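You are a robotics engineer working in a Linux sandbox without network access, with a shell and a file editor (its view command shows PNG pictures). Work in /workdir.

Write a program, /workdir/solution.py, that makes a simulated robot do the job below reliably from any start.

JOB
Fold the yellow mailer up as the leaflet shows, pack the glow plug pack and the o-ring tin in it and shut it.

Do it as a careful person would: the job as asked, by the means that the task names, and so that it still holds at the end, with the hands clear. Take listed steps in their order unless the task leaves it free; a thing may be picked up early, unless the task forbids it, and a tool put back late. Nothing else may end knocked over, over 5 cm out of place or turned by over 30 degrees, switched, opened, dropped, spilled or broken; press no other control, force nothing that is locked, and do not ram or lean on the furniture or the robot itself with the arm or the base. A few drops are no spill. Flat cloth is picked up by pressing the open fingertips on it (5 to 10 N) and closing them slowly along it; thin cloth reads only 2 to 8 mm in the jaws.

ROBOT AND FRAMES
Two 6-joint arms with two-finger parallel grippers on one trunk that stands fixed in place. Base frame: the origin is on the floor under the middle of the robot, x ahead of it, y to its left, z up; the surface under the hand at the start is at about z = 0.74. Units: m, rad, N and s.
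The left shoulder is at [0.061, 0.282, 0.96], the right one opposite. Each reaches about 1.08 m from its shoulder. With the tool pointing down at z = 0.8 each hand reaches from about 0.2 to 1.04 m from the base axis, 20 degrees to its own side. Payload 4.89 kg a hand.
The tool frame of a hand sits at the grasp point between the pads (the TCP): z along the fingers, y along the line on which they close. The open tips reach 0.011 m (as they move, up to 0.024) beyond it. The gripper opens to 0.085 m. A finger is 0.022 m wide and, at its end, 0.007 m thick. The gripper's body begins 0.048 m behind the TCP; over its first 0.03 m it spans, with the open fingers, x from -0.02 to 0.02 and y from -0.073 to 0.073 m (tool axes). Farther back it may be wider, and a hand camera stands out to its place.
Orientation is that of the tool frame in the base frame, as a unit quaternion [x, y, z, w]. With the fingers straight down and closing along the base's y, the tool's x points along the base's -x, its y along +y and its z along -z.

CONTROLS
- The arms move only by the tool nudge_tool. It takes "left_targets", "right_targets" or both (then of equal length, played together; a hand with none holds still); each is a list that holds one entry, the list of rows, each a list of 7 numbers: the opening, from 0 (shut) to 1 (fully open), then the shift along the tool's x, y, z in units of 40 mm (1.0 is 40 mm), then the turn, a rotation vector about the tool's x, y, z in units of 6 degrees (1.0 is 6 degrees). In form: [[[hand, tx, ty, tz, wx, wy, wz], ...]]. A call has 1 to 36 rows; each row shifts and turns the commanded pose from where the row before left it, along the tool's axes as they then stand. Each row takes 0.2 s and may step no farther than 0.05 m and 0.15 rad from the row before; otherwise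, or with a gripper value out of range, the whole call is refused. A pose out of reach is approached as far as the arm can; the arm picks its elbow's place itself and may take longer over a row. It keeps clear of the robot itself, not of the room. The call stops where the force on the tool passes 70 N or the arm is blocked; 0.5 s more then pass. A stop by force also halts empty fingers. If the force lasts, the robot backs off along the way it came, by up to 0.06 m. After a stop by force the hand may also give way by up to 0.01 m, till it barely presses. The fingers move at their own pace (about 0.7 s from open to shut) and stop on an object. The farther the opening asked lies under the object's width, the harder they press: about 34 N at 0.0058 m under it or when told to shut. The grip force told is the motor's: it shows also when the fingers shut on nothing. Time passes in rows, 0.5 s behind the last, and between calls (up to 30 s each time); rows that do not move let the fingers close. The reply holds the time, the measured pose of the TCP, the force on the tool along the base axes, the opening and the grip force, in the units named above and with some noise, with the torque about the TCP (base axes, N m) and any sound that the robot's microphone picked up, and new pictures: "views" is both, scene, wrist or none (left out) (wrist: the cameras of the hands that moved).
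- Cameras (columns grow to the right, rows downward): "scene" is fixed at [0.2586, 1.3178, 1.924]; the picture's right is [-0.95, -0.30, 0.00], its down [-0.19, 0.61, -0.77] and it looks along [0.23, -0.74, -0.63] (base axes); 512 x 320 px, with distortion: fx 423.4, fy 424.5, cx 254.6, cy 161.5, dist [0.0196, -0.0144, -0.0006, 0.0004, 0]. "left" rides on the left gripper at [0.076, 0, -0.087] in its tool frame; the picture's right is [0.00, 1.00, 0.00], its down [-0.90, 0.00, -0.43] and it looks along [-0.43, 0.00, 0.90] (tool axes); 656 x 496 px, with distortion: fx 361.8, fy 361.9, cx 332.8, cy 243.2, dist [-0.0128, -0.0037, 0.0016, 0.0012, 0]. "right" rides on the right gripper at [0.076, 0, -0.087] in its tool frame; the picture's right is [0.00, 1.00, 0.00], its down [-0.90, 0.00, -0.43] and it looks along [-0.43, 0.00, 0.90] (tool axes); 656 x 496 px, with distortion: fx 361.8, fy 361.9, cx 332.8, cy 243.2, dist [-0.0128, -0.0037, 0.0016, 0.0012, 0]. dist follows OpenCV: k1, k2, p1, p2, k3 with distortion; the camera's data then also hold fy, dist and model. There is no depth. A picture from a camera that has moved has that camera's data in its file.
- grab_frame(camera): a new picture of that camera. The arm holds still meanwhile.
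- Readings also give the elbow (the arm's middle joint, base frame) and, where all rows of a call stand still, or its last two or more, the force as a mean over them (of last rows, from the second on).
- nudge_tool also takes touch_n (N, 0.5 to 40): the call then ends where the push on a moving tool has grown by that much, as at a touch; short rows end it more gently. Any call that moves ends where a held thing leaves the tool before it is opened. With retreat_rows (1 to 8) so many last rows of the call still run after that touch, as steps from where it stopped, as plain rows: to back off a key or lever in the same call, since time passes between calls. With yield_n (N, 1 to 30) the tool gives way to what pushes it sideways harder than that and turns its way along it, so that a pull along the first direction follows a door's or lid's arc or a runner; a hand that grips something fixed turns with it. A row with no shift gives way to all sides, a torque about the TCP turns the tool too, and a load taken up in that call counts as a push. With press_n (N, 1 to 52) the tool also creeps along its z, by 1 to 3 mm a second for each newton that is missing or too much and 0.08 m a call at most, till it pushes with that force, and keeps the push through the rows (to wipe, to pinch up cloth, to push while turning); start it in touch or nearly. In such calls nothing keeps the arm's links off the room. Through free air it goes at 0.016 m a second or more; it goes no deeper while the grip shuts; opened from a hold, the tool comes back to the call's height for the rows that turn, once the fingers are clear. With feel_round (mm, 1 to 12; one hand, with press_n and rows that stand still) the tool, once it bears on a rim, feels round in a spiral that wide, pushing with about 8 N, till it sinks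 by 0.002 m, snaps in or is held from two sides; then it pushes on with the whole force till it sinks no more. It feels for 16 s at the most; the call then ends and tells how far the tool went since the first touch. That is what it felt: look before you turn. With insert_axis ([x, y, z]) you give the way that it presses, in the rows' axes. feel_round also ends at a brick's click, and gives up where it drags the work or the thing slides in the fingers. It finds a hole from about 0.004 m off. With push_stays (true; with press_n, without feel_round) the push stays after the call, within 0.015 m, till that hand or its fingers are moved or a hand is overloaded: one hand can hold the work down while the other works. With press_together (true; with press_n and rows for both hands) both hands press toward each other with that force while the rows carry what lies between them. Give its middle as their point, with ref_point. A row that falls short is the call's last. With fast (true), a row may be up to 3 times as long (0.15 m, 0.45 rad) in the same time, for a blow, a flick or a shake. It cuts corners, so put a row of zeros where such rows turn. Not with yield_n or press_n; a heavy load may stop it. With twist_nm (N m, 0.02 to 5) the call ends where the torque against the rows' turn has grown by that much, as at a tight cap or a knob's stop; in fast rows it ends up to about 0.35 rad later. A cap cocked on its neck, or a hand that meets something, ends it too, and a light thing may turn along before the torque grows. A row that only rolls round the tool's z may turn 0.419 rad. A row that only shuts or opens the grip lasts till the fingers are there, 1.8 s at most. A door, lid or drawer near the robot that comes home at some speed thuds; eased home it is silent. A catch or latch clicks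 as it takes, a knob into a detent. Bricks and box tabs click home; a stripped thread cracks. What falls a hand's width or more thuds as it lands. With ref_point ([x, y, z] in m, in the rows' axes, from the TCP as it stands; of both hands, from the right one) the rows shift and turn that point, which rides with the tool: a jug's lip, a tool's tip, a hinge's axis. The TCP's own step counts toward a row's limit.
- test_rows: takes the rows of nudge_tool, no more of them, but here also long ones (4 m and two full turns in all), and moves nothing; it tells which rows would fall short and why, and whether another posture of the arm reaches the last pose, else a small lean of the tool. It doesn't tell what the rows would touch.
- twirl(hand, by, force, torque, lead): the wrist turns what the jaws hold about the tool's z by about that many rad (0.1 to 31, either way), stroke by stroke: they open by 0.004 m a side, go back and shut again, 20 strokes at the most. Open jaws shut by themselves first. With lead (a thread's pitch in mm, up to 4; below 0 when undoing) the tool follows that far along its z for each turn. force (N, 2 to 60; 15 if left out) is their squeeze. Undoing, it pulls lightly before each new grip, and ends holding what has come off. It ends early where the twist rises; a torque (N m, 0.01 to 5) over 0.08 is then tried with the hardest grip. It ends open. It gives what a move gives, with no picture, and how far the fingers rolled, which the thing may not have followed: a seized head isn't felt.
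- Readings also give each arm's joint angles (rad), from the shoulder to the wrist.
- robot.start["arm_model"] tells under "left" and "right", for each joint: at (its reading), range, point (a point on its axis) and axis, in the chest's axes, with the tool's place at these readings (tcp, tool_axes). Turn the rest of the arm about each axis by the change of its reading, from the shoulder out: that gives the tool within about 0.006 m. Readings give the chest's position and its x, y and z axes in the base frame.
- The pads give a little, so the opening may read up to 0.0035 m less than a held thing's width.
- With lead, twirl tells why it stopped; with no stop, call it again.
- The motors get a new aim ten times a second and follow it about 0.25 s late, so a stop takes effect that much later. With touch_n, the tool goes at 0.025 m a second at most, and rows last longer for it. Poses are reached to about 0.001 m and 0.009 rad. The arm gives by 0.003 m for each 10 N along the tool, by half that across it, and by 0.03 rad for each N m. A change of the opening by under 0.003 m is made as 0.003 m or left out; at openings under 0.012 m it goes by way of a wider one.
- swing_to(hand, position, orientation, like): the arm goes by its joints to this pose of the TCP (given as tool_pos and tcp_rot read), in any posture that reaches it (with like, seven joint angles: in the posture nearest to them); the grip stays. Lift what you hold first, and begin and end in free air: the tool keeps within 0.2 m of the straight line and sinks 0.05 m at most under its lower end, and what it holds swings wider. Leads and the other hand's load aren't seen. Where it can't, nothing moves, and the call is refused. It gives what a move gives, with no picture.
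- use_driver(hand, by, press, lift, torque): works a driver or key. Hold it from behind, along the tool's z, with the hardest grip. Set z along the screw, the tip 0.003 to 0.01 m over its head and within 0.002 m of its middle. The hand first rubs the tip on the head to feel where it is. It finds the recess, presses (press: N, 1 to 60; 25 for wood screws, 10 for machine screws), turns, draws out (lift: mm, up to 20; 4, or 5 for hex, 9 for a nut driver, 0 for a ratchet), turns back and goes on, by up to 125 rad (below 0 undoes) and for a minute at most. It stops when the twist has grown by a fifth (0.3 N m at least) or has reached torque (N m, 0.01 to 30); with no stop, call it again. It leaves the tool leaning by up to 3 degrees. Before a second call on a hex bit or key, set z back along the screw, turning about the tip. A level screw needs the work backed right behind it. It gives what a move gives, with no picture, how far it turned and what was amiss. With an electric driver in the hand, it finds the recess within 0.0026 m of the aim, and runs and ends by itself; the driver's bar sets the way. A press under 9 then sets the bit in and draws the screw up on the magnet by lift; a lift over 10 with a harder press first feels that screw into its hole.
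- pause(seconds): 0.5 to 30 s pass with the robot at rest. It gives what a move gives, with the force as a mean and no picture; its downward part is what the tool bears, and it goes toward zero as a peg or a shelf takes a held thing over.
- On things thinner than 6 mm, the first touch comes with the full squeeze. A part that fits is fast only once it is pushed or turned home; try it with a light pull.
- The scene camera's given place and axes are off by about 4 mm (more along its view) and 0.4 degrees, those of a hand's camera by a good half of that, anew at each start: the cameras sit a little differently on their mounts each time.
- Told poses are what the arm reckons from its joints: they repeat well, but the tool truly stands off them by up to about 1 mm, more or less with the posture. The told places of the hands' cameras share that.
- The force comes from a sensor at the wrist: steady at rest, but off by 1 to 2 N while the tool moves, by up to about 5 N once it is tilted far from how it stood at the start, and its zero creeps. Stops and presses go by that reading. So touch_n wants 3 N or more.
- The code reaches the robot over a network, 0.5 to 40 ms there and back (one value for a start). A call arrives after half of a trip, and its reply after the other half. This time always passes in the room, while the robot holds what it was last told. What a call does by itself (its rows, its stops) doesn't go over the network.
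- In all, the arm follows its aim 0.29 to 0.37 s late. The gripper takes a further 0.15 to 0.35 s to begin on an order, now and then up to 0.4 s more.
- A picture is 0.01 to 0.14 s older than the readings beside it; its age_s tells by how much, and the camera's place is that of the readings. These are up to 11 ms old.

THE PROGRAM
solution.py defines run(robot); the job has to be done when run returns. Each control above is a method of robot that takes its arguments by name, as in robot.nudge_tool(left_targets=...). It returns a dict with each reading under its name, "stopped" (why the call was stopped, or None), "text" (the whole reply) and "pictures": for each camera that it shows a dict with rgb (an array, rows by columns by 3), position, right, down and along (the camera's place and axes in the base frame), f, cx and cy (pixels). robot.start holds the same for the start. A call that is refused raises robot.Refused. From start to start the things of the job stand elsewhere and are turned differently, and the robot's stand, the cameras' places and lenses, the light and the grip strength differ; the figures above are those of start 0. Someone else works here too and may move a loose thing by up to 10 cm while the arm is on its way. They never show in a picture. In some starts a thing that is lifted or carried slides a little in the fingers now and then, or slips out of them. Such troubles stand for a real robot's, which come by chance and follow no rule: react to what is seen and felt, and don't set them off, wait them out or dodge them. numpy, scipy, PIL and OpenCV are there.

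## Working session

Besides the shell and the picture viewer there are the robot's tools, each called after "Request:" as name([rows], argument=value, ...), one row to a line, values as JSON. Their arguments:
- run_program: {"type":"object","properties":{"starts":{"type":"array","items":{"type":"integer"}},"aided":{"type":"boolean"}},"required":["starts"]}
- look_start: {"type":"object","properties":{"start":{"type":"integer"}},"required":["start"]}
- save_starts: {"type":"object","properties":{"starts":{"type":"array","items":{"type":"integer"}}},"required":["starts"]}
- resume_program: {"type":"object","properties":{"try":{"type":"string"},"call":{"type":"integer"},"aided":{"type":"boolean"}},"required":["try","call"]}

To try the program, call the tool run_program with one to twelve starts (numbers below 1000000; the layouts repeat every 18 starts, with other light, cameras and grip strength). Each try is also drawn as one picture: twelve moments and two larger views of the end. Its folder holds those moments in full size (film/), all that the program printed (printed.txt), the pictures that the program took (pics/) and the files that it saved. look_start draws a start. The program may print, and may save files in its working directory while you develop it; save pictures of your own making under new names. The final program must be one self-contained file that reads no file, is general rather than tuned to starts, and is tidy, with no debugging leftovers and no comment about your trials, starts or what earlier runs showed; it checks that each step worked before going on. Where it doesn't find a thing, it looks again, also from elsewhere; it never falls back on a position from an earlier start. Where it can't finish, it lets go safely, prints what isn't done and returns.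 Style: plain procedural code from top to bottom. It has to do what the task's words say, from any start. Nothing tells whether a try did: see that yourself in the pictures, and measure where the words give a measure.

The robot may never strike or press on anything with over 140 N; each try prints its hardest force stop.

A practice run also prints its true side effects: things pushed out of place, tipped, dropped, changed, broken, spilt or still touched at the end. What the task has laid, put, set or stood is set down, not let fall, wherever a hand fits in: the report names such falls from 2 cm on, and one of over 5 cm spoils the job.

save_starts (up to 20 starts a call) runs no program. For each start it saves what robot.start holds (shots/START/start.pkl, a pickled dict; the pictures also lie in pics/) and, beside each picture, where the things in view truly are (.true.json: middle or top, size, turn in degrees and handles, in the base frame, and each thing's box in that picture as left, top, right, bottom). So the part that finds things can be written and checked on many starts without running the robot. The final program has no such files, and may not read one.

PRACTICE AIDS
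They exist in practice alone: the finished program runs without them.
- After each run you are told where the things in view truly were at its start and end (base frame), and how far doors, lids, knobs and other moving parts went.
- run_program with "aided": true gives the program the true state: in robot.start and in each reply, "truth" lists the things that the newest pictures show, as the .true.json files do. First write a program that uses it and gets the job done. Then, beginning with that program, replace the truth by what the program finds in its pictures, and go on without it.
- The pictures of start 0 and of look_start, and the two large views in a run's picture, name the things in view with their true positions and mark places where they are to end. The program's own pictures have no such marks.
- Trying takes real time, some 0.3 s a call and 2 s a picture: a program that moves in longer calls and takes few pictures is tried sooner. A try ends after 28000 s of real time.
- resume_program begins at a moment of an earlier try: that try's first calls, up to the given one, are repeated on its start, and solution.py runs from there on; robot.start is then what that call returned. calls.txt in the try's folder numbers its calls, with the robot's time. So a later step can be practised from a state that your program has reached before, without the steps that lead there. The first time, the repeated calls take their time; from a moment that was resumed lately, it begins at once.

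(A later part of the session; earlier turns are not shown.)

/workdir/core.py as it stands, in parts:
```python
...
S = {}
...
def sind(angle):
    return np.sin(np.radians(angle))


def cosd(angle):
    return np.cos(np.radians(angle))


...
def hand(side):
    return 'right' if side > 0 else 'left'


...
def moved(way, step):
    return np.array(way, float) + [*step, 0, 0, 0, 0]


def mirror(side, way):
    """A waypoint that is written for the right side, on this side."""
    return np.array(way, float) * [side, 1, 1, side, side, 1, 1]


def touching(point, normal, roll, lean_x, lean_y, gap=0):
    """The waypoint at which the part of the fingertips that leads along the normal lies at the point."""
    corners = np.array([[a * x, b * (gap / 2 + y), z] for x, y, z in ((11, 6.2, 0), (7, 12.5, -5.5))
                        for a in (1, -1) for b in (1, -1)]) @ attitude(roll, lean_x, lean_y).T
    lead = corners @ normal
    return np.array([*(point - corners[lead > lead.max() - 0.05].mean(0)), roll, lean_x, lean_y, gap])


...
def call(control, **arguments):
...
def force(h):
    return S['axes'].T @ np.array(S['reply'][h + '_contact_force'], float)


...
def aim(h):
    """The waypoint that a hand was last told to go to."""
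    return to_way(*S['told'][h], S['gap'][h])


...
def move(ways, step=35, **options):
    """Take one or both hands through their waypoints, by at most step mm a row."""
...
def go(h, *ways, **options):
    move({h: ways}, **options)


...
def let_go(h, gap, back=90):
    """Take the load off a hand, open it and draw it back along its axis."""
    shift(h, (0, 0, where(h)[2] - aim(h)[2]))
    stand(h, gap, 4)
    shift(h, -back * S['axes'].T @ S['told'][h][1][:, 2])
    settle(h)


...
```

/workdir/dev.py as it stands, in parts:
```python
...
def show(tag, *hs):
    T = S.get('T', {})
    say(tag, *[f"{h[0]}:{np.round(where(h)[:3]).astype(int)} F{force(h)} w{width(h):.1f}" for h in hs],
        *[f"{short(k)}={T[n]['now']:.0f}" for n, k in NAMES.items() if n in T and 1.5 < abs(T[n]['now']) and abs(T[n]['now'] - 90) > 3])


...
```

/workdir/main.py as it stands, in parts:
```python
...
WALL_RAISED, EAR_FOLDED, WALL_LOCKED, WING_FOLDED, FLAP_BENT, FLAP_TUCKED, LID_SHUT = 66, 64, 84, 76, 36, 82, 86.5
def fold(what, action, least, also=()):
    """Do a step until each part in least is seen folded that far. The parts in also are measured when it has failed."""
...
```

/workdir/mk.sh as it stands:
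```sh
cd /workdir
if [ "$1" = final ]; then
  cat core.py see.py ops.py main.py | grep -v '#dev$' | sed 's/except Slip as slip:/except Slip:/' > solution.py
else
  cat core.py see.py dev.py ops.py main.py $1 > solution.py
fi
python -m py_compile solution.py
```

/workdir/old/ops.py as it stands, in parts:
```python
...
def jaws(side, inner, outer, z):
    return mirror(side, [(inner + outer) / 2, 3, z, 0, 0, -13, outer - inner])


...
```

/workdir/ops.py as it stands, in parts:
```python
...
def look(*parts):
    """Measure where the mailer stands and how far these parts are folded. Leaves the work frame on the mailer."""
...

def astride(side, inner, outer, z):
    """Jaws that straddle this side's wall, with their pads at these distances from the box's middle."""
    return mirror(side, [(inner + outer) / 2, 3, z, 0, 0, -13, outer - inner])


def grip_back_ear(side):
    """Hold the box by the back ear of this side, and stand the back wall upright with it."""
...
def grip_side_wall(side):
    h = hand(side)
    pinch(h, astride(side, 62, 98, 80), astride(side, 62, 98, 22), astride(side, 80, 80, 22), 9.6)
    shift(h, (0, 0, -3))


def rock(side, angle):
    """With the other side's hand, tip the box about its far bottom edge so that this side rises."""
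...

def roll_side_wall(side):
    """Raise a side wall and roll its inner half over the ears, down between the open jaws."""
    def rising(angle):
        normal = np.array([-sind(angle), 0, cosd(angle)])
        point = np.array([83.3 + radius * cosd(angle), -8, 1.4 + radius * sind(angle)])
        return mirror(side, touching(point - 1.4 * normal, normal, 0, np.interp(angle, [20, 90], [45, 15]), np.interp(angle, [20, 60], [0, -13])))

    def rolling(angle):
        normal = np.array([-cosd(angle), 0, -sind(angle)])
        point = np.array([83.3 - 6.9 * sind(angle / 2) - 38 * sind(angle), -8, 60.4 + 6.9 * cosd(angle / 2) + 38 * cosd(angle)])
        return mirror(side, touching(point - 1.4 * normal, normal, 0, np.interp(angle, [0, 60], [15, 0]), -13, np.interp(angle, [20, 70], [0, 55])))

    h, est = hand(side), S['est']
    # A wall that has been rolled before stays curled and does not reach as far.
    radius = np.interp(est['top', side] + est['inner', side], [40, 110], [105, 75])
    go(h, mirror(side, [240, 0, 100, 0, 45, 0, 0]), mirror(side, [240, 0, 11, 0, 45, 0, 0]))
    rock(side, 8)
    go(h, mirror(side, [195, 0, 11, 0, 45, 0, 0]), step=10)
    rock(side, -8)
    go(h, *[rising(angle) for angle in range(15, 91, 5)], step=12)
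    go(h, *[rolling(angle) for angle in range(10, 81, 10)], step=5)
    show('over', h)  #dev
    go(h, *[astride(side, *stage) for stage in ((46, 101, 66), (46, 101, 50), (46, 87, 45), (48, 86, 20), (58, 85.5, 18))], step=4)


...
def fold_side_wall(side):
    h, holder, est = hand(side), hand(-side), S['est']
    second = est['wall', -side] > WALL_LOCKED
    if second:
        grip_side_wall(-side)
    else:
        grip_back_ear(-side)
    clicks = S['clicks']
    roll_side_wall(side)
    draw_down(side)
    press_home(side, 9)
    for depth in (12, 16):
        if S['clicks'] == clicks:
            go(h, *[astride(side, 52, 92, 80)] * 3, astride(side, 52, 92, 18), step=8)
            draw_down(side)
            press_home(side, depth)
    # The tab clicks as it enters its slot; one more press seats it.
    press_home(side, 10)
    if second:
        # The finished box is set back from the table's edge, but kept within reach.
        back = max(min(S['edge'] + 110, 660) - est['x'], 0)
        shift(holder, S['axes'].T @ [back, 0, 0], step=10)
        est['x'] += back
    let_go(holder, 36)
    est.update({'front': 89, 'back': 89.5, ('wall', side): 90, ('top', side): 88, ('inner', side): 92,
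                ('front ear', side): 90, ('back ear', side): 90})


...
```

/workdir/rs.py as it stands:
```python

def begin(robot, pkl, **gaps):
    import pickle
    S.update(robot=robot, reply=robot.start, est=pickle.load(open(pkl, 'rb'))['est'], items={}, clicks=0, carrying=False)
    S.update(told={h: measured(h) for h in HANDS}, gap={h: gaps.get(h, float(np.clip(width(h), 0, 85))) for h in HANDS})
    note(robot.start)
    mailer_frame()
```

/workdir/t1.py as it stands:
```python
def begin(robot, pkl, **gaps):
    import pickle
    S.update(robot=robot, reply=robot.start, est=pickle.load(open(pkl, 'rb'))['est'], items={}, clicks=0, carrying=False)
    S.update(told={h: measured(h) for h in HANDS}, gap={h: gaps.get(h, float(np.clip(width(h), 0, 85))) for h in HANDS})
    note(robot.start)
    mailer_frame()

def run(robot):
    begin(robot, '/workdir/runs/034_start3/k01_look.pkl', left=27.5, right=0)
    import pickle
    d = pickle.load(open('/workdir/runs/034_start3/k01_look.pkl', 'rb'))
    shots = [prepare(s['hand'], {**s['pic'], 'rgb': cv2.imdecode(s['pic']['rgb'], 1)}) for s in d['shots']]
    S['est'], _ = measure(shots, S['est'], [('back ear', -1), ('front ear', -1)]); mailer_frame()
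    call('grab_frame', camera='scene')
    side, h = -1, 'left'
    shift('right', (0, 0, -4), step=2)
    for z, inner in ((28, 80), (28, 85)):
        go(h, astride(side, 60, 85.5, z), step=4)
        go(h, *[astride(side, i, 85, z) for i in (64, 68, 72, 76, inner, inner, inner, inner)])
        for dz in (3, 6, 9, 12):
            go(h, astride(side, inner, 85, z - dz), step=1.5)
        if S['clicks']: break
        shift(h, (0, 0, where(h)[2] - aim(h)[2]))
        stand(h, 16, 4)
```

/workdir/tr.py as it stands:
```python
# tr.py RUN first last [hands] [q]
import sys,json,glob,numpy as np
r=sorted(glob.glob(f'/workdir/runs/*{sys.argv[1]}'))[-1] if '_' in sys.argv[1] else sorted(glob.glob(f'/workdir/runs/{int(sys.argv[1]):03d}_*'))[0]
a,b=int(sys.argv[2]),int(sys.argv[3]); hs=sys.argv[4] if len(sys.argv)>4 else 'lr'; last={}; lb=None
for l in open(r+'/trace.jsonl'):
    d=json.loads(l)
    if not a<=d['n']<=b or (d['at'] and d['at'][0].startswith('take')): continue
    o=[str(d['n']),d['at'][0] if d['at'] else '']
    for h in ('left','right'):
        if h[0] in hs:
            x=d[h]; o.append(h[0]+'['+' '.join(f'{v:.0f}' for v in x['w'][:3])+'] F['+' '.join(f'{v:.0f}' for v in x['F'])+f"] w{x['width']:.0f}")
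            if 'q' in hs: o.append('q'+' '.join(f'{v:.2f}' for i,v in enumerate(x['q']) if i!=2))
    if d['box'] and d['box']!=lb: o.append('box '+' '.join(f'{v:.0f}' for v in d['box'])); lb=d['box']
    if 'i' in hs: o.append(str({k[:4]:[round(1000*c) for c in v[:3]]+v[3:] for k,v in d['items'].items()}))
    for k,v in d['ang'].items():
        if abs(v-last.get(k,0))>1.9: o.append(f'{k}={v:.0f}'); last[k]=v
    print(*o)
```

```bash
cd /workdir && python - <<'E'
s=open('t1.py').read()
a=s.index("    for z, inner in ((28")
s=s[:a]+'''    def slant(inner, z, y=25, lean=-36):
        return mirror(side, [(inner + 85) / 2, y, z, 0, 0, lean, 85 - inner])
    go(h, astride(side, 60, 85.5, 22), step=4)
    go(h, slant(60, 24), step=4)
    go(h, *[slant(i, 24) for i in (63, 66, 69, 72, 75, 75, 75, 75)])
    for z in np.arange(22, -3, -2):
        go(h, slant(75, z), step=1.5)
        if force(h)[2] > 24: break
    call('grab_frame', camera='left'); call('grab_frame', camera='scene')
    let_go(h, 36, 60)
'''
open('t1.py','w').write(s)
E
sh mk.sh t1.py
cat > tr2.py <<'E'
import json,sys,glob
r=sorted(glob.glob(f'/workdir/runs/{int(sys.argv[1]):03d}_*'))[0]; h,o=('left','right') if sys.argv[2]=='l' else ('right','left'); k=h[0]
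for l in open(r+'/trace.jsonl'):
    d=json.loads(l); x=d[h]
    if len(sys.argv)>3 and not int(sys.argv[3])<=d['n']<=int(sys.argv[4]): continue
    print(d['n'],*[round(v,1) for v in x['w'][:3]],'F',*[round(v) for v in x['F']],'w',round(x['width'],1),'|',round(d[o]['F'][2]),'|',d['ang'].get(k+'wa'),d['ang'].get(k+'t'),d['ang'].get(k+'i'),d['box'] and d['box'][2])
E
```

```text
(no output)
```

Request:
resume_program(try="034_start3", call=164, aided=true)

```text
start 3: the program ran to its end; ended at 362 s after 23 calls; force stops 0; side effects: spares mailer right back ear is still touched; picture: runs/036_start3/film.png
truly, at the start (base frame, m): yellow mailer middle [0.633, -0.12, 0.741], turned -104.0 degrees; glow plug pack middle [0.718, 0.223, 0.748], turned 102.0 degrees; yellow mailer inside top [0.637, -0.121, 0.743], turned -104.0 degrees; o-ring tin middle [0.532, -0.498, 0.748], turned -88.0 degrees; yellow mailer left front ear middle [0.581, -0.001, 0.741], turned to -0.0 degrees (shut 90.0, open 0.0); yellow mailer right inner wall middle [0.589, -0.292, 0.741], turned to -0.0 degrees (shut 90.0, open 0.0); yellow mailer left inner wall middle [0.677, 0.053, 0.741], turned to -0.0 degrees (shut 90.0, open 0.0); yellow mailer right wall top middle [0.597, -0.261, 0.741], turned to -0.0 degrees (shut 90.0, open 0.0); yellow mailer left wall top middle [0.669, 0.022, 0.741], turned to -0.0 degrees (shut 90.0, open 0.0); yellow mailer right front ear middle [0.531, -0.199, 0.741], turned to -0.0 degrees (shut 90.0, open 0.0); yellow mailer right outer wall middle [0.605, -0.229, 0.741], turned to -0.0 degrees (shut 90.0, open 0.0); yellow mailer left outer wall middle [0.661, -0.01, 0.741], turned to -0.0 degrees (shut 90.0, open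 0.0); yellow mailer right back ear middle [0.685, -0.239, 0.741], turned to 0.0 degrees (shut 90.0, open 0.0); yellow mailer front wall middle [0.555, -0.1, 0.741], turned to 0.0 degrees (shut 90.0, open 0.0); yellow mailer left back ear middle [0.736, -0.04, 0.741], turned to 0.0 degrees (shut 90.0, open 0.0); yellow mailer right lid wing middle [0.766, -0.25, 0.741], turned to 0.0 degrees (shut 90.0, open 0.0)
truly, at the end (base frame, m): yellow mailer middle [0.519, 0.0, 0.742], turned -92.0 degrees; glow plug pack middle [0.714, 0.381, 0.748], turned 102.0 degrees; yellow mailer inside top [0.523, 0.0, 0.743], turned -92.0 degrees; o-ring tin middle [0.532, -0.498, 0.748], turned -88.0 degrees; yellow mailer right back ear middle [0.546, -0.081, 0.769], turned to 87.8 degrees (shut 90.0, open 0.0); yellow mailer left front ear middle [0.489, 0.082, 0.772], turned to 89.4 degrees (shut 90.0, open 0.0); yellow mailer right front ear middle [0.484, -0.08, 0.772], turned to 85.5 degrees (shut 90.0, open 0.0); yellow mailer right outer wall middle [0.516, -0.112, 0.742], turned to 0.8 degrees (shut 90.0, open 0.0); yellow mailer left outer wall middle [0.522, 0.084, 0.771], turned to 89.7 degrees (shut 90.0, open 0.0); yellow mailer right wall top middle [0.515, -0.145, 0.742], turned to 0.0 degrees (shut 90.0, open 0.0); yellow mailer right lid wing middle [0.568, -0.094, 0.851], turned to 0.0 degrees (shut 90.0, open 0.0); yellow mailer back wall middle [0.571, -0.001, 0.771], turned to 90.5 degrees (shut 90.0, open 0.0); yellow mailer front wall middle [0.464, 0.002, 0.77], turned to 82.0 degrees (shut 90.0, open 0.0); yellow mailer left lid wing middle [0.573, 0.092, 0.851], turned to 0.0 degrees (shut 90.0, open 0.0); yellow mailer right inner wall middle [0.514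, -0.177, 0.743], turned to -0.0 degrees (shut 90.0, open 0.0); yellow mailer lid middle [0.57, -0.001, 0.851], turned to -0.3 degrees (shut 90.0, open 0.0)
truly, parts that move: yellow mailer left front ear turns from 90 (shut) to 0 (open) degrees: -0 at the start, -0 to 90 on the way, 89.4 at the end; yellow mailer right inner wall turns from 90 (shut) to 0 (open) degrees: -0 at the start, -0 to -0 on the way, -0 at the end; yellow mailer left inner wall turns from 90 (shut) to 0 (open) degrees: -0 at the start, -0 to 116.8 on the way, 105.1 at the end; yellow mailer right wall top turns from 90 (shut) to 0 (open) degrees: -0 at the start, -0 to -0 on the way, 0 at the end; yellow mailer left wall top turns from 90 (shut) to 0 (open) degrees: -0 at the start, -0 to 76.7 on the way, 76.7 at the end; yellow mailer right front ear turns from 90 (shut) to 0 (open) degrees: -0 at the start, -0 to 85.5 on the way, 85.5 at the end; yellow mailer right outer wall turns from 90 (shut) to 0 (open) degrees: -0 at the start, -0 to 0.8 on the way, 0.8 at the end; yellow mailer left outer wall turns from 90 (shut) to 0 (open) degrees: -0 at the start, -0 to 90.4 on the way, 89.7 at the end
```

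```bash
cd /workdir && python tr2.py 36 l; cat runs/036_start3/log.txt
```

```text
3 -81.0 2.9 19.0 F 1 1 0 w 9.2 | 9 | 90.0 68.8 111.2 -89.0
4 -73.5 2.2 21.9 F -1 0 0 w 25.9 | 9 | 88.6 62.1 97.2 -89.0
5 -73.0 24.2 25.0 F -3 1 -1 w 24.8 | 1 | 90.4 60.2 100.3 -92.0
6 -73.0 24.7 24.7 F -4 0 2 w 24.8 | 0 | 90.4 60.2 100.4 -92.0
7 -80.2 24.6 24.4 F -4 0 -2 w 10.1 | 1 | 90.4 62.9 116.8 -92.0
8 -80.1 25.0 23.8 F -3 1 3 w 10.1 | 1 | 90.4 62.9 116.8 -92.0
9 -80.0 25.3 22.0 F -4 1 3 w 10.1 | 1 | 90.4 62.9 116.8 -92.0
10 -80.0 25.3 19.9 F -4 1 3 w 10.1 | 1 | 90.3 63.1 116.6 -92.0
11 -80.1 25.6 17.8 F -4 1 4 w 10.1 | 1 | 90.3 63.3 116.4 -92.0
12 -80.1 25.8 15.6 F -3 1 4 w 10.1 | 1 | 90.3 63.5 116.3 -92.0
13 -80.2 25.8 14.1 F -4 1 4 w 10.1 | 1 | 90.3 63.5 116.3 -92.0
14 -80.2 25.4 12.8 F -3 2 6 w 10.1 | 1 | 90.2 64.8 115.0 -92.0
15 -79.9 25.4 12.0 F -4 0 10 w 10.1 | 1 | 90.2 67.3 112.6 -92.0
16 -79.9 25.3 11.7 F -4 0 13 w 10.1 | 1 | 90.2 68.4 111.5 -92.0
17 -80.2 25.4 11.4 F -5 0 18 w 10.1 | 1 | 90.2 70.5 109.6 -92.0
18 -80.2 25.3 10.9 F -5 0 21 w 10.1 | 1 | 90.3 72.4 107.8 -92.0
19 -80.1 25.0 9.9 F -5 0 25 w 10.1 | 1 | 90.3 76.7 103.6 -92.0
22 -80.1 24.7 10.7 F -3 1 3 w 10.4 | 2 | 90.1 None 104.3 -92.0
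23 -80.0 24.2 12.6 F -3 2 3 w 36.0 | 1 | 90.0 None 104.0 -92.0
24 -80.0 -11.3 59.3 F -2 2 -1 w 36.0 | 1 | 89.7 None 105.1 -92.0cat: runs/036_start3/log.txt: No such file or directory
```

```bash
cd /workdir && python - <<'E'
s=open('ops.py').read()
s=s.replace('''def astride(side, inner, outer, z):
    """Jaws that straddle this side's wall, with their pads at these distances from the box's middle."""
    return mirror(side, [(inner + outer) / 2, 3, z, 0, 0, -13, outer - inner])''','''def astride(side, inner, outer, z, lean=-13):
    """Jaws that straddle this side's wall, with their pads at these distances from the box's middle."""
    return mirror(side, [(inner + outer) / 2, 23, z, 0, 0, lean, outer - inner])''')
a=s.index("def roll_side_wall"); b=s.index("    if second:\n        # The finished")
s=s[:a]+'''def roll_flat_wall(side):
    """Raise a flat side wall and bend its inner half over the ears, so that the open jaws come to straddle it."""
    def rising(angle):
        normal = np.array([-sind(angle), 0, cosd(angle)])
        point = np.array([83.3 + 105 * cosd(angle), 12, 1.4 + 105 * sind(angle)])
        return mirror(side, touching(point - 1.4 * normal, normal, 0, np.interp(angle, [20, 90], [45, 15]), np.interp(angle, [20, 60], [0, -13])))

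    def rolling(angle):
        normal = np.array([-cosd(angle), 0, -sind(angle)])
        point = np.array([83.3 - 6.9 * sind(angle / 2) - 38 * sind(angle), 12, 60.4 + 6.9 * cosd(angle / 2) + 38 * cosd(angle)])
        return mirror(side, touching(point - 1.4 * normal, normal, 0, np.interp(angle, [0, 60], [15, 0]), -13, np.interp(angle, [20, 70], [0, 55])))

    h = hand(side)
    go(h, mirror(side, [240, 15, 100, 0, 45, 0, 0]), mirror(side, [240, 15, 11, 0, 45, 0, 0]))
    rock(side, 8)
    go(h, mirror(side, [195, 15, 11, 0, 45, 0, 0]), step=10)
    rock(side, -8)
    go(h, *[rising(angle) for angle in range(15, 91, 5)], step=12)
    go(h, *[rolling(angle) for angle in range(10, 81, 10)], step=5)
    go(h, astride(side, 46, 101, 66), astride(side, 46, 101, 50), step=4)


def roll_curled_wall(side):
    """Scoop up a side wall that has sprung open again, with its curled inner half between the open jaws."""
    def scooping(angle, radius=50, lean=50, gap=85):
        x, z = 83.3 + radius * cosd(angle) + 2 * sind(angle), max(radius * sind(angle), 8)
        return mirror(side, [x - gap / 2 * cosd(lean), 15, z + gap / 2 * sind(lean), 0, lean, np.interp(angle, [30, 80], [0, -13]), gap])

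    h, first = hand(side), np.clip(S['est']['wall', side] - 15, 8, 45)
    go(h, moved(scooping(first, 100), (0, 0, 90)), scooping(first, 100))
    go(h, *[scooping(angle) for angle in np.linspace(first, 90, 12)], step=8)
    go(h, scooping(90, lean=35, gap=70), scooping(90, lean=15, gap=50), step=5)


def lock_side_wall(side):
    """Fold the inner half down between the jaws and press on the wall's top with the palm until the tab is home."""
    def work(*stages, step):
        # The holding hand is told its pose as well, so that it keeps its load if the move is interrupted.
        move({h: [astride(side, *stage) for stage in stages], holder: [held] * len(stages)}, step=step)

    h, holder, clicks = hand(side), hand(-side), S['clicks']
    held = aim(holder)
    work((46, 87, 45, -20), (48, 86, 27, -36), *[(inner, 85, 26, -40) for inner in (58, 62, 66, 70, 75, 75, 75, 75)], step=4)
    show('pinch', h, holder)  #dev
    for z in range(18, -13, -3):
        work((75, 85, z, -40), step=1.5)
        if force(h)[2] > (22 if S['clicks'] > clicks else 42):
            break
    call('pause', seconds=1)
    show('pressed', h)  #dev
    let_go(h, 36)


def fold_side_wall(side):
    holder, est = hand(-side), S['est']
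    second = est['wall', -side] > WALL_LOCKED
    if second:
        grip_side_wall(-side)
    else:
        grip_back_ear(-side)
    if est['top', side] + est['inner', side] < 50:
        roll_flat_wall(side)
    else:
        roll_curled_wall(side)
    lock_side_wall(side)
'''+s[b:]
open('ops.py','w').write(s)
E
cat rs.py > t1.py && cat >> t1.py <<'E'

def run(robot):
    import pickle
    begin(robot, '/workdir/runs/032_start3/k11_look.pkl', left=0, right=0)
    S.update(edge=448.8, square=-90)
    look(('back ear', -1), ('front ear', -1))
    for side in (-1, 1):
        fold('a side wall', lambda: fold_side_wall(side), {('wall', side): WALL_LOCKED}, also=[('top', side), ('inner', side), 'back'])
E
sh mk.sh t1.py; python tmp/dry.py 505 654 | grep -v 'wrist z [0-9][0-9] '
```

```text
== x 505.0
== x 654.0
```

Request:
resume_program(try="032_start3", call=145, aided=true)

```text
start 3: the program ran to its end; ended at 408 s after 65 calls; force stops 0; side effects: none; picture: runs/037_start3/film.png
truly, at the start (base frame, m): yellow mailer middle [0.633, -0.12, 0.741], turned -104.0 degrees; glow plug pack middle [0.718, 0.223, 0.748], turned 102.0 degrees; yellow mailer inside top [0.637, -0.121, 0.743], turned -104.0 degrees; o-ring tin middle [0.532, -0.498, 0.748], turned -88.0 degrees; yellow mailer left front ear middle [0.581, -0.001, 0.741], turned to -0.0 degrees (shut 90.0, open 0.0); yellow mailer right inner wall middle [0.589, -0.292, 0.741], turned to -0.0 degrees (shut 90.0, open 0.0); yellow mailer left inner wall middle [0.677, 0.053, 0.741], turned to -0.0 degrees (shut 90.0, open 0.0); yellow mailer right wall top middle [0.597, -0.261, 0.741], turned to -0.0 degrees (shut 90.0, open 0.0); yellow mailer left wall top middle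 [0.669, 0.022, 0.741], turned to -0.0 degrees (shut 90.0, open 0.0); yellow mailer right front ear middle [0.531, -0.199, 0.741], turned to -0.0 degrees (shut 90.0, open 0.0); yellow mailer right outer wall middle [0.605, -0.229, 0.741], turned to -0.0 degrees (shut 90.0, open 0.0); yellow mailer left outer wall middle [0.661, -0.01, 0.741], turned to -0.0 degrees (shut 90.0, open 0.0); yellow mailer right back ear middle [0.685, -0.239, 0.741], turned to 0.0 degrees (shut 90.0, open 0.0); yellow mailer front wall middle [0.555, -0.1, 0.741], turned to 0.0 degrees (shut 90.0, open 0.0); yellow mailer left back ear middle [0.736, -0.04, 0.741], turned to 0.0 degrees (shut 90.0, open 0.0); yellow mailer right lid wing middle [0.766, -0.25, 0.741], turned to 0.0 degrees (shut 90.0, open 0.0)
truly, at the end (base frame, m): yellow mailer middle [0.559, 0.002, 0.741], turned -92.0 degrees; glow plug pack middle [0.714, 0.381, 0.748], turned 102.0 degrees; yellow mailer inside top [0.563, 0.002, 0.743], turned -92.0 degrees; o-ring tin middle [0.532, -0.498, 0.748], turned -88.0 degrees; yellow mailer left lid wing middle [0.616, 0.093, 0.851], turned to 0.0 degrees (shut 90.0, open 0.0); yellow mailer right lid wing middle [0.609, -0.093, 0.851], turned to 0.0 degrees (shut 90.0, open 0.0); yellow mailer left wall top middle [0.562, 0.082, 0.801], turned to 85.7 degrees (shut 90.0, open 0.0); yellow mailer right wall top middle [0.556, -0.078, 0.802], turned to 70.1 degrees (shut 90.0, open 0.0); yellow mailer tuck flap middle [0.613, 0.0, 0.926], turned to 1.1 degrees (shut 90.0, open 0.0); yellow mailer left front ear middle [0.533, 0.083, 0.77], turned to 89.4 degrees (shut 90.0, open 0.0); yellow mailer right front ear middle [0.527, -0.077, 0.77], turned to 89.4 degrees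 (shut 90.0, open 0.0); yellow mailer left outer wall middle [0.562, 0.085, 0.771], turned to 89.5 degrees (shut 90.0, open 0.0); yellow mailer right outer wall middle [0.556, -0.081, 0.771], turned to 89.6 degrees (shut 90.0, open 0.0); yellow mailer left inner wall middle [0.562, 0.078, 0.772], turned to 93.6 degrees (shut 90.0, open 0.0); yellow mailer right inner wall middle [0.556, -0.073, 0.774], turned to 106.1 degrees (shut 90.0, open 0.0); yellow mailer lid middle [0.612, 0.0, 0.85], turned to -0.2 degrees (shut 90.0, open 0.0)
truly, parts that move: yellow mailer left front ear turns from 90 (shut) to 0 (open) degrees: -0 at the start, -0 to 90 on the way, 89.4 at the end; yellow mailer right inner wall turns from 90 (shut) to 0 (open) degrees: -0 at the start, -0 to 106.2 on the way, 106.1 at the end; yellow mailer left inner wall turns from 90 (shut) to 0 (open) degrees: -0 at the start, -0 to 110.9 on the way, 93.6 at the end; yellow mailer right wall top turns from 90 (shut) to 0 (open) degrees: -0 at the start, -0 to 99 on the way, 70.1 at the end; yellow mailer left wall top turns from 90 (shut) to 0 (open) degrees: -0 at the start, -0 to 88.1 on the way, 85.7 at the end; yellow mailer right front ear turns from 90 (shut) to 0 (open) degrees: -0 at the start, -0 to 89.8 on the way, 89.4 at the end; yellow mailer right outer wall turns from 90 (shut) to 0 (open) degrees: -0 at the start, -0 to 90.4 on the way, 89.6 at the end; yellow mailer left outer wall turns from 90 (shut) to 0 (open) degrees: -0 at the start, -0 to 90.4 on the way, 89.5 at the end
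```

```bash
cd /workdir && python tr.py 37 11 70 lr | cut -c1-150 | sed 's/roll_flat_wall/roll/; s/lock_side_wall/lock/'; grep -v -E 'pinch|pressed' runs/037_start3/log.txt
```

```text
11 roll:1131 l[-240 15 11] F[-0 -2 0] w0 r[80 28 18] F[0 -6 12] w3 box 517 2 -92 0 front=80 back=89 rfe=86 rbe=87
12 rock:1115 l[-240 15 11] F[-0 -2 1] w0 r[82 28 19] F[-1 -3 10] w3 box 518 2 -92 8 rwa=8
13 roll:1133 l[-195 14 10] F[-2 -2 0] w0 r[82 28 19] F[-1 -3 11] w3
14 rock:1115 l[-195 14 10] F[-2 -2 0] w0 r[80 29 18] F[1 -5 12] w3 box 518 3 -92 0 lwa=12 lt=6 li=6 rwa=1
15 roll:1135 l[-95 21 99] F[-1 -1 0] w0 r[79 29 18] F[-0 -3 11] w3 box 520 4 -93 0 lfe=88 lbe=89 lwa=86
16 roll:1136 l[-75 24 72] F[-2 -0 2] w56 r[79 29 18] F[-0 -2 10] w3 box 520 3 -93 0 lwa=90 lt=65 li=12
17 roll:1137 l[-74 23 50] F[-1 0 2] w56 r[79 29 18] F[-0 -2 10] w3 box 520 4 -93 0 lt=71 li=43
18 work:1156 l[-80 20 30] F[-3 0 2] w10 r[81 30 18] F[4 -1 10] w3 box 518 0 -91 0 lt=69 li=111
19 work:1156 l[-80 23 21] F[-3 2 6] w10 r[81 30 18] F[3 -1 10] w3
20 work:1156 l[-80 23 17] F[-4 2 7] w10 r[81 30 18] F[4 -1 10] w3
21 work:1156 l[-80 23 16] F[-4 2 10] w10 r[81 30 18] F[3 -2 10] w3 lt=72 li=108
22 work:1156 l[-80 23 15] F[-4 2 16] w10 r[81 30 18] F[3 -1 10] w3 lt=75 li=105
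23 work:1156 l[-80 23 14] F[-5 2 21] w10 r[81 30 18] F[3 -1 9] w3 lt=78 li=102
24 work:1156 l[-80 23 13] F[-5 3 27] w10 r[81 30 18] F[3 -1 9] w3 lt=82 li=98
25 lock:1166 l[-80 22 13] F[-5 2 27] w10 r[81 30 18] F[3 -1 9] w3 front=83 lt=86 li=94
26 shift:210 l[-81 22 13] F[-3 3 4] w10 r[81 30 18] F[3 -2 10] w3 front=88
27 stand:216 l[-81 20 14] F[-3 2 -0] w37 r[81 30 18] F[2 -2 9] w3 box 517 0 -91 0 li=92
28 shift:210 l[-81 -37 82] F[-3 2 -1] w37 r[81 30 18] F[2 -2 8] w3 box 517 1 -91 0
29 shift:210 l[-81 -36 82] F[-3 2 -1] w37 r[80 28 18] F[-0 -2 1] w3 box 517 2 -92 1
30 stand:216 l[-81 -36 82] F[-3 3 -1] w37 r[80 28 19] F[-1 -2 1] w36 box 516 2 -92 0 rbe=81
31 shift:210 l[-80 -36 82] F[-3 2 -1] w37 r[80 -0 105] F[-2 -2 0] w36
32 both:206 l[-190 -71 251] F[-1 -1 -0] w0 r[191 -69 252] F[-2 -1 3] w0
35 pinch:236 l[-80 23 79] F[-1 0 -0] w36 r[197 -63 251] F[-2 -0 4] w0 box 518 -1 -93 0
36 pinch:237 l[-80 23 23] F[-1 1 1] w36 r[197 -64 251] F[-2 -1 4] w0
37 pinch:238 l[-80 23 24] F[-1 0 0] w10 r[197 -64 251] F[-2 -1 4] w0 box 519 1 -92 0
38 stand:216 l[-80 23 23] F[-1 0 0] w10 r[197 -64 251] F[-2 -1 4] w0
39 shift:210 l[-80 24 23] F[-2 -2 7] w10 r[197 -64 251] F[-2 -0 4] w0
40 roll:1131 l[-80 24 23] F[-2 -2 7] w10 r[240 16 11] F[-2 1 4] w0
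41 rock:1115 l[-83 24 23] F[-0 1 6] w10 r[240 15 11] F[-2 1 4] w0 box 519 2 -92 8
42 roll:1133 l[-83 24 23] F[-2 -1 8] w10 r[196 15 11] F[2 0 4] w0
43 rock:1115 l[-80 24 23] F[-2 -1 6] w10 r[195 15 11] F[-1 1 4] w0 box 520 1 -92 1 rwa=11 rt=6 ri=5
44 roll:1135 l[-80 24 22] F[-2 0 5] w10 r[95 20 100] F[-0 -1 1] w0 box 520 1 -92 0 rbe=89 rwa=84
45 roll:1136 l[-80 24 22] F[-2 -0 5] w10 r[75 24 73] F[-1 -2 3] w55 rfe=90 rwa=90 rt=61 ri=12
46 roll:1137 l[-80 24 23] F[-1 2 4] w10 r[73 23 51] F[-1 -1 3] w55 rt=99
47 work:1156 l[-80 24 22] F[-1 0 4] w10 r[80 20 31] F[-3 -4 6] w12 rt=70 ri=106
48 work:1156 l[-80 24 22] F[-1 -0 4] w10 r[80 23 22] F[-2 -4 12] w12
49 work:1156 l[-80 24 22] F[-1 0 6] w10 r[80 23 19] F[-2 -5 13] w13
50 work:1156 l[-80 24 22] F[-1 0 5] w10 r[80 23 17] F[-5 -4 12] w13
51 work:1156 l[-80 24 22] F[-1 1 4] w10 r[80 22 15] F[-1 -5 18] w12
52 work:1156 l[-80 24 22] F[-1 1 4] w10 r[80 22 15] F[-1 -5 24] w12
53 work:1156 l[-80 24 22] F[-1 1 4] w10 r[80 22 14] F[-1 -5 29] w12
54 work:1156 l[-80 24 22] F[-1 1 3] w10 r[80 22 14] F[0 -5 37] w12
55 work:1156 l[-80 24 22] F[-1 2 5] w10 r[80 22 14] F[-0 -5 42] w12
56 lock:1166 l[-80 24 22] F[-1 1 3] w10 r[80 22 14] F[0 -4 42] w12
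57 shift:210 l[-80 24 22] F[-0 -0 4] w10 r[80 21 14] F[-5 -3 4] w12
58 stand:216 l[-80 24 22] F[0 1 2] w10 r[80 21 17] F[-3 -3 6] w36 box 519 1 -92 0
59 shift:210 l[-80 24 22] F[-1 2 3] w10 r[80 -37 85] F[-3 -5 2] w36
60 shift:210 l[-82 64 22] F[-0 -2 5] w10 r[80 -37 84] F[-2 -5 2] w36 box 559 2 -92 0
61 shift:210 l[-82 64 23] F[-1 1 -1] w10 r[80 -37 84] F[-2 -5 2] w36
62 stand:216 l[-82 63 24] F[-0 0 -1] w36 r[80 -37 84] F[-2 -4 2] w36
63 shift:210 l[-82 43 112] F[-1 1 -1] w36 r[80 -37 84] F[-2 -5 2] w36
64 both:206 l[-190 -69 251] F[-2 -1 -1] w0 r[191 -70 251] F[-2 -1 3] w0
[4] look 0.88 512 -1 -89 lbe=82/79 lfe=84/86 [ 0.5  0.3  0.  -1.7]
[24] heard click
[34] look 0.82 518 2 -92 lwa=92/90 [ 2.3 -0.2 -0.4 -1.7]
[66] look 0.77 561 3 -93 rwa=90/90 [ 2.1  1.3 -1.3 -1.7]
```

```bash
cd /workdir && ls && cat mk.sh && cat core.py && cat main.py
```

```text
__pycache__
core.py
dev.py
lib0.py
lib1.py
main.py
mk.sh
mont.py
old
ops.py
ops_old.py
pics
rs.py
runs
see.py
shots
solution.py
start0
t1.py
tmp
tools.py
tr.py
tr2.py
cd /workdir
if [ "$1" = final ]; then
  cat core.py see.py ops.py main.py | grep -v '#dev$' | sed 's/except Slip as slip:/except Slip:/' > solution.py
else
  cat core.py see.py dev.py ops.py main.py $1 > solution.py
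fi
python -m py_compile solution.py
"""Fold the yellow mailer, pack the glow plug pack and the o-ring tin in it, and shut it.

Lengths are in mm and angles in degrees. Moves are written in a work frame, mostly the mailer's: its origin lies on the
table under the middle of the box's floor, X runs to the right, Y toward the lid and Z up. Side -1 is left, +1 is right.
A waypoint is [X, Y, Z, roll, lean_x, lean_y, gap]: the point between the fingertips, the turn of the hand about the
vertical (at 0 the jaws close along X and the camera is toward -Y), the lean of its body toward X and Y, and the opening.
"""
import itertools
import re

import cv2
import numpy as np
from scipy.spatial.transform import Rotation
from scipy.stats import siegelslopes

HANDS = ('left', 'right')
TABLE = 740.0
UP = np.array([0, 0, 1.0])
ITEMS = {'glow plug pack': ('blue', 118, 42), 'o-ring tin': ('red', 54, 54)}

# What the program knows as it goes: readings, commanded poses, the work frame and the estimate of the mailer.
S = {}


class Slip(Exception):
    """A move did not go as planned; the step can be tried again."""


class Failed(Exception):
    """The job cannot be finished."""


# ---------------------------------------------------------------- geometry

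def sind(angle):
    return np.sin(np.radians(angle))


def cosd(angle):
    return np.cos(np.radians(angle))


def atand(y, x):
    return np.degrees(np.arctan2(y, x))


def wrap(angle):
    return (angle + 180) % 360 - 180


def turn(vector):
    return Rotation.from_rotvec(np.radians(np.array(vector, float))).as_matrix()


def hand(side):
    return 'right' if side > 0 else 'left'


def set_frame(x, y, yaw):
    S.update(origin=np.array([x, y, TABLE]), yaw=yaw, axes=turn([0, 0, yaw]))


def robot_frame():
    set_frame(0, 0, -90)


def mailer_frame():
    set_frame(S['est']['x'], S['est']['y'], S['est']['yaw'])


def in_frame(place):
    """A place (x, y, direction) of the base frame in the work frame."""
    return np.array([*S['axes'][:2, :2].T @ (np.array(place[:2]) - S['origin'][:2]), place[2] - S['yaw']])


def finger_reach(gap):
    """How far the fingertips stand beyond the TCP."""
    return np.interp(gap, [0, 8, 17, 34, 51, 68, 85], [23.9, 24.6, 24.6, 23.3, 20.9, 16.9, 11.1])


def attitude(roll, lean_x, lean_y):
    return turn([-lean_y, lean_x, 0]) @ turn([0, 0, roll]) @ np.array([[0, -1, 0], [-1, 0, 0], [0, 0, -1.0]])


def to_pose(way):
    """A waypoint as the TCP's position and axes in the base frame, and the gap."""
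    axes = S['axes'] @ attitude(*way[3:6])
    return S['origin'] + S['axes'] @ np.array(way[:3], float) - axes[:, 2] * finger_reach(way[6]), axes, way[6]


def to_way(position, axes, gap):
    local = S['axes'].T @ axes
    back = -local[:, 2]
    slant = np.hypot(*back[:2])
    lean = atand(slant, back[2]) * back[:2] / max(slant, 1e-9)
    lens = turn([lean[1], -lean[0], 0]) @ local[:, 0]
    tip = S['axes'].T @ (position + axes[:, 2] * finger_reach(gap) - S['origin'])
    return np.array([*tip, atand(lens[0], -lens[1]), *lean, gap])


def moved(way, step):
    return np.array(way, float) + [*step, 0, 0, 0, 0]


def mirror(side, way):
    """A waypoint that is written for the right side, on this side."""
    return np.array(way, float) * [side, 1, 1, side, side, 1, 1]


def touching(point, normal, roll, lean_x, lean_y, gap=0):
    """The waypoint at which the part of the fingertips that leads along the normal lies at the point."""
    corners = np.array([[a * x, b * (gap / 2 + y), z] for x, y, z in ((11, 6.2, 0), (7, 12.5, -5.5))
                        for a in (1, -1) for b in (1, -1)]) @ attitude(roll, lean_x, lean_y).T
    lead = corners @ normal
    return np.array([*(point - corners[lead > lead.max() - 0.05].mean(0)), roll, lean_x, lean_y, gap])


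# ---------------------------------------------------------------- moving

def call(control, **arguments):
    reply = getattr(S['robot'], control)(**arguments)
    note(reply)  #dev
    if control != 'grab_frame':
        S['reply'] = reply
        S['clicks'] += 'click' in str(reply.get('heard'))
    return reply


def measured(h):
    return 1000 * np.array(S['reply'][h + '_tool_pos'], float), Rotation.from_quat(S['reply'][h + '_tcp_rot']).as_matrix()


def force(h):
    return S['axes'].T @ np.array(S['reply'][h + '_contact_force'], float)


def width(h):
    return 1000 * S['reply'][h + '_width']


def aim(h):
    """The waypoint that a hand was last told to go to."""
    return to_way(*S['told'][h], S['gap'][h])


def where(h):
    return to_way(*measured(h), S['gap'][h])


def settle(*hands):
    """In free air: take the commanded pose from the readings."""
    for h in hands:
        S['told'][h] = measured(h)


def play(poses, **options):
    """Run through a list of poses for each hand that moves. Raises Slip where something stops the move."""
    done, total = 0, len(next(iter(poses.values())))
    while done < total:
        part = {h: line[done:done + 36] for h, line in poses.items()}
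        rows = {h + '_targets': [[[b[2] / 85, *(a[1].T @ (b[0] - a[0]) / 40),
                                   *(Rotation.from_matrix(a[1].T @ b[1]).as_rotvec(degrees=True) / 6)]
                                  for a, b in zip([S['told'][h]] + line, line)]] for h, line in part.items()}
        why = call('nudge_tool', **rows, **options)['stopped']
        row = re.search(r'row (\d+)', why or '')
        count = int(np.clip(int(row[1]) if row else 36, 1, min(36, total - done)))
        for h, line in part.items():
            position, axes, S['gap'][h] = line[count - 1]
            if why:
                position, read = measured(h)
                axes = axes if Rotation.from_matrix(axes.T @ read).magnitude() < 0.015 else read
            S['told'][h] = position, axes
            astray = np.linalg.norm(measured(h)[0] - position)
            if 'press_n' not in options and astray > 6 + 0.4 * np.linalg.norm(force(h)):
                say('astray', h, round(astray))  #dev
                settle(h)
                why = 'the arm fell short' if astray > 30 else why
        # Card that slides between the jaws is reported as a lost load; that matters only while an item is carried.
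        if why and (S['carrying'] or 'left the tool' not in why):
            raise Slip(why)
        done += max(count - 1, 1) if why else count


def move(ways, step=35, **options):
    """Take one or both hands through their waypoints, by at most step mm a row."""
    here = {h: aim(h) for h in ways}
    poses = {h: [] for h in ways}
    for goals in zip(*ways.values()):
        goals = dict(zip(ways, np.array(goals, float)))
        rows = 1
        for h in ways:
            change = goals[h] - here[h]
            lean = np.hypot(change[4], change[5])
            rows = max(rows, int(np.ceil(max((np.linalg.norm(change[:3]) + 0.4 * lean) / step, (lean + abs(change[3])) / 7.5))))
        for h in ways:
            poses[h] += [to_pose(here[h] + (goals[h] - here[h]) * i / rows) for i in range(1, rows + 1)]
        here = goals
    play(poses, **options)


def go(h, *ways, **options):
    move({h: ways}, **options)


def both(way):
    move({hand(side): [mirror(side, way)] for side in (-1, 1)})


def shift(h, by, **options):
    go(h, moved(aim(h), by), **options)


def stand(h, gap, rows=3, **options):
    """Keep the TCP still while the fingers go to this gap."""
    S['gap'][h] = gap
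    call('nudge_tool', **{h + '_targets': [[[gap / 85, 0, 0, 0, 0, 0, 0]] * rows]}, **options)


def press_on(h, point, roll, lean_x, lean_y, newton, approach):
    """Hold the work down at a point with the shut fingertips, until this hand is moved again."""
    way = touching(point + 4 * UP, -UP, roll, lean_x, lean_y)
    go(h, moved(way, (0, 0, approach)))
    go(h, way, touch_n=15)
    stand(h, 0, 8, press_n=newton, push_stays=True, insert_axis=list(S['told'][h][1].T @ -UP))
    if where(h)[2] < way[2] - 12:
        raise Slip('there was nothing to hold down')


def lift_off(h):
    shift(h, (0, 0, 30), step=15)
    settle(h)


def pinch(h, above, around, shut, thickness):
    """Come down around a wall of card and shut the jaws on it."""
    go(h, above)
    go(h, around, touch_n=10)
    go(h, shut, shut, step=1)
    stand(h, 0)
    if abs(width(h) - thickness) > 1.5 + 0.15 * thickness:
        raise Slip(f'the jaws missed the card ({width(h):.1f} mm)')


def let_go(h, gap, back=90):
    """Take the load off a hand, open it and draw it back along its axis."""
    shift(h, (0, 0, where(h)[2] - aim(h)[2]))
    stand(h, gap, 4)
    shift(h, -back * S['axes'].T @ S['told'][h][1][:, 2])
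    settle(h)


def withdraw():
    """Free both hands from whatever they are doing and raise them."""
    S['carrying'] = False
    for h in HANDS:
        try:
            if where(h)[2] < 225:
                let_go(h, min(max(width(h) + 12, 30), 85))
                shift(h, (0, 0, max(260 - aim(h)[2], 0)))
        except Slip:
            settle(h)


# ---------------------------------------------------------------- the job

# The least angles at which a part counts as folded.
WALL_RAISED, EAR_FOLDED, WALL_LOCKED, WING_FOLDED, FLAP_BENT, FLAP_TUCKED, LID_SHUT = 66, 64, 84, 76, 36, 82, 86.5


def fold(what, action, least, also=()):
    """Do a step until each part in least is seen folded that far. The parts in also are measured when it has failed."""
    for _ in range(4):
        try:
            action()
        except Slip as slip:
            say('slip', slip)  #dev
            withdraw()
        look(*least)
        if all(S['est'][name] >= angle for name, angle in least.items()):
            return
        if also:
            look(*least, *also)
    raise Failed(f'{what} did not stay folded')


def find_table():
    (S['edge'], S['square']), shots = search('edge of the table', find_edge, least=2)
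    S['est'] = find_blank(shots) or search('mailer', find_blank)[0]
    keep('edge', shots)  #dev
    calibrate()
    S['edge'], S['square'] = find_edge(shots) or (S['edge'], S['square'])
    say('edge', round(S['edge'], 1), round(S['square'], 1))  #dev


def run(robot):
    S.update(robot=robot, reply=robot.start, est=first_estimate(), items={}, clicks=0, carrying=False)
    S.update(told={h: measured(h) for h in HANDS}, gap={h: float(np.clip(width(h), 0, 85)) for h in HANDS})
    left_to_do = ['folding the mailer up', 'packing the glow plug pack', 'packing the o-ring tin', 'shutting the mailer']
    try:
        find_table()
        clear_table()
        position_blank(6)
        calibrate()

        fold('the back wall', raise_back_wall, {'back': WALL_RAISED})
        fold('the front wall', raise_front_wall, {'front': WALL_RAISED})
        for side in (1, -1):
            fold('an ear', lambda: fold_ears(side), {('back ear', side): EAR_FOLDED, ('front ear', side): EAR_FOLDED})
        for side in (-1, 1):
            fold('a side wall', lambda: fold_side_wall(side), {('wall', side): WALL_LOCKED}, also=[('top', side), ('inner', side), 'back'])
        left_to_do.pop(0)

        place = pack('glow plug pack', (0, -10), 20, (8, 12))
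        left_to_do.pop(0)
        pack('o-ring tin', (place[0], place[1] + 2), 37, (25, 14))
        left_to_do.pop(0)

        for side in (-1, 1):
            fold('a wing of the lid', lambda: fold_wing(side), {('wing', side): WING_FOLDED})
        fold('the tuck flap', bend_flap, {'flap': FLAP_BENT})
        fold('the lid', shut_lid, {'lid': LID_SHUT, 'flap': FLAP_TUCKED})
        print('The mailer is folded, packed and shut.')
    except (Failed, Slip, robot.Refused) as trouble:
        withdraw()
        print(f'Stopped: {trouble}. Not done: {", ".join(left_to_do)}.')
```

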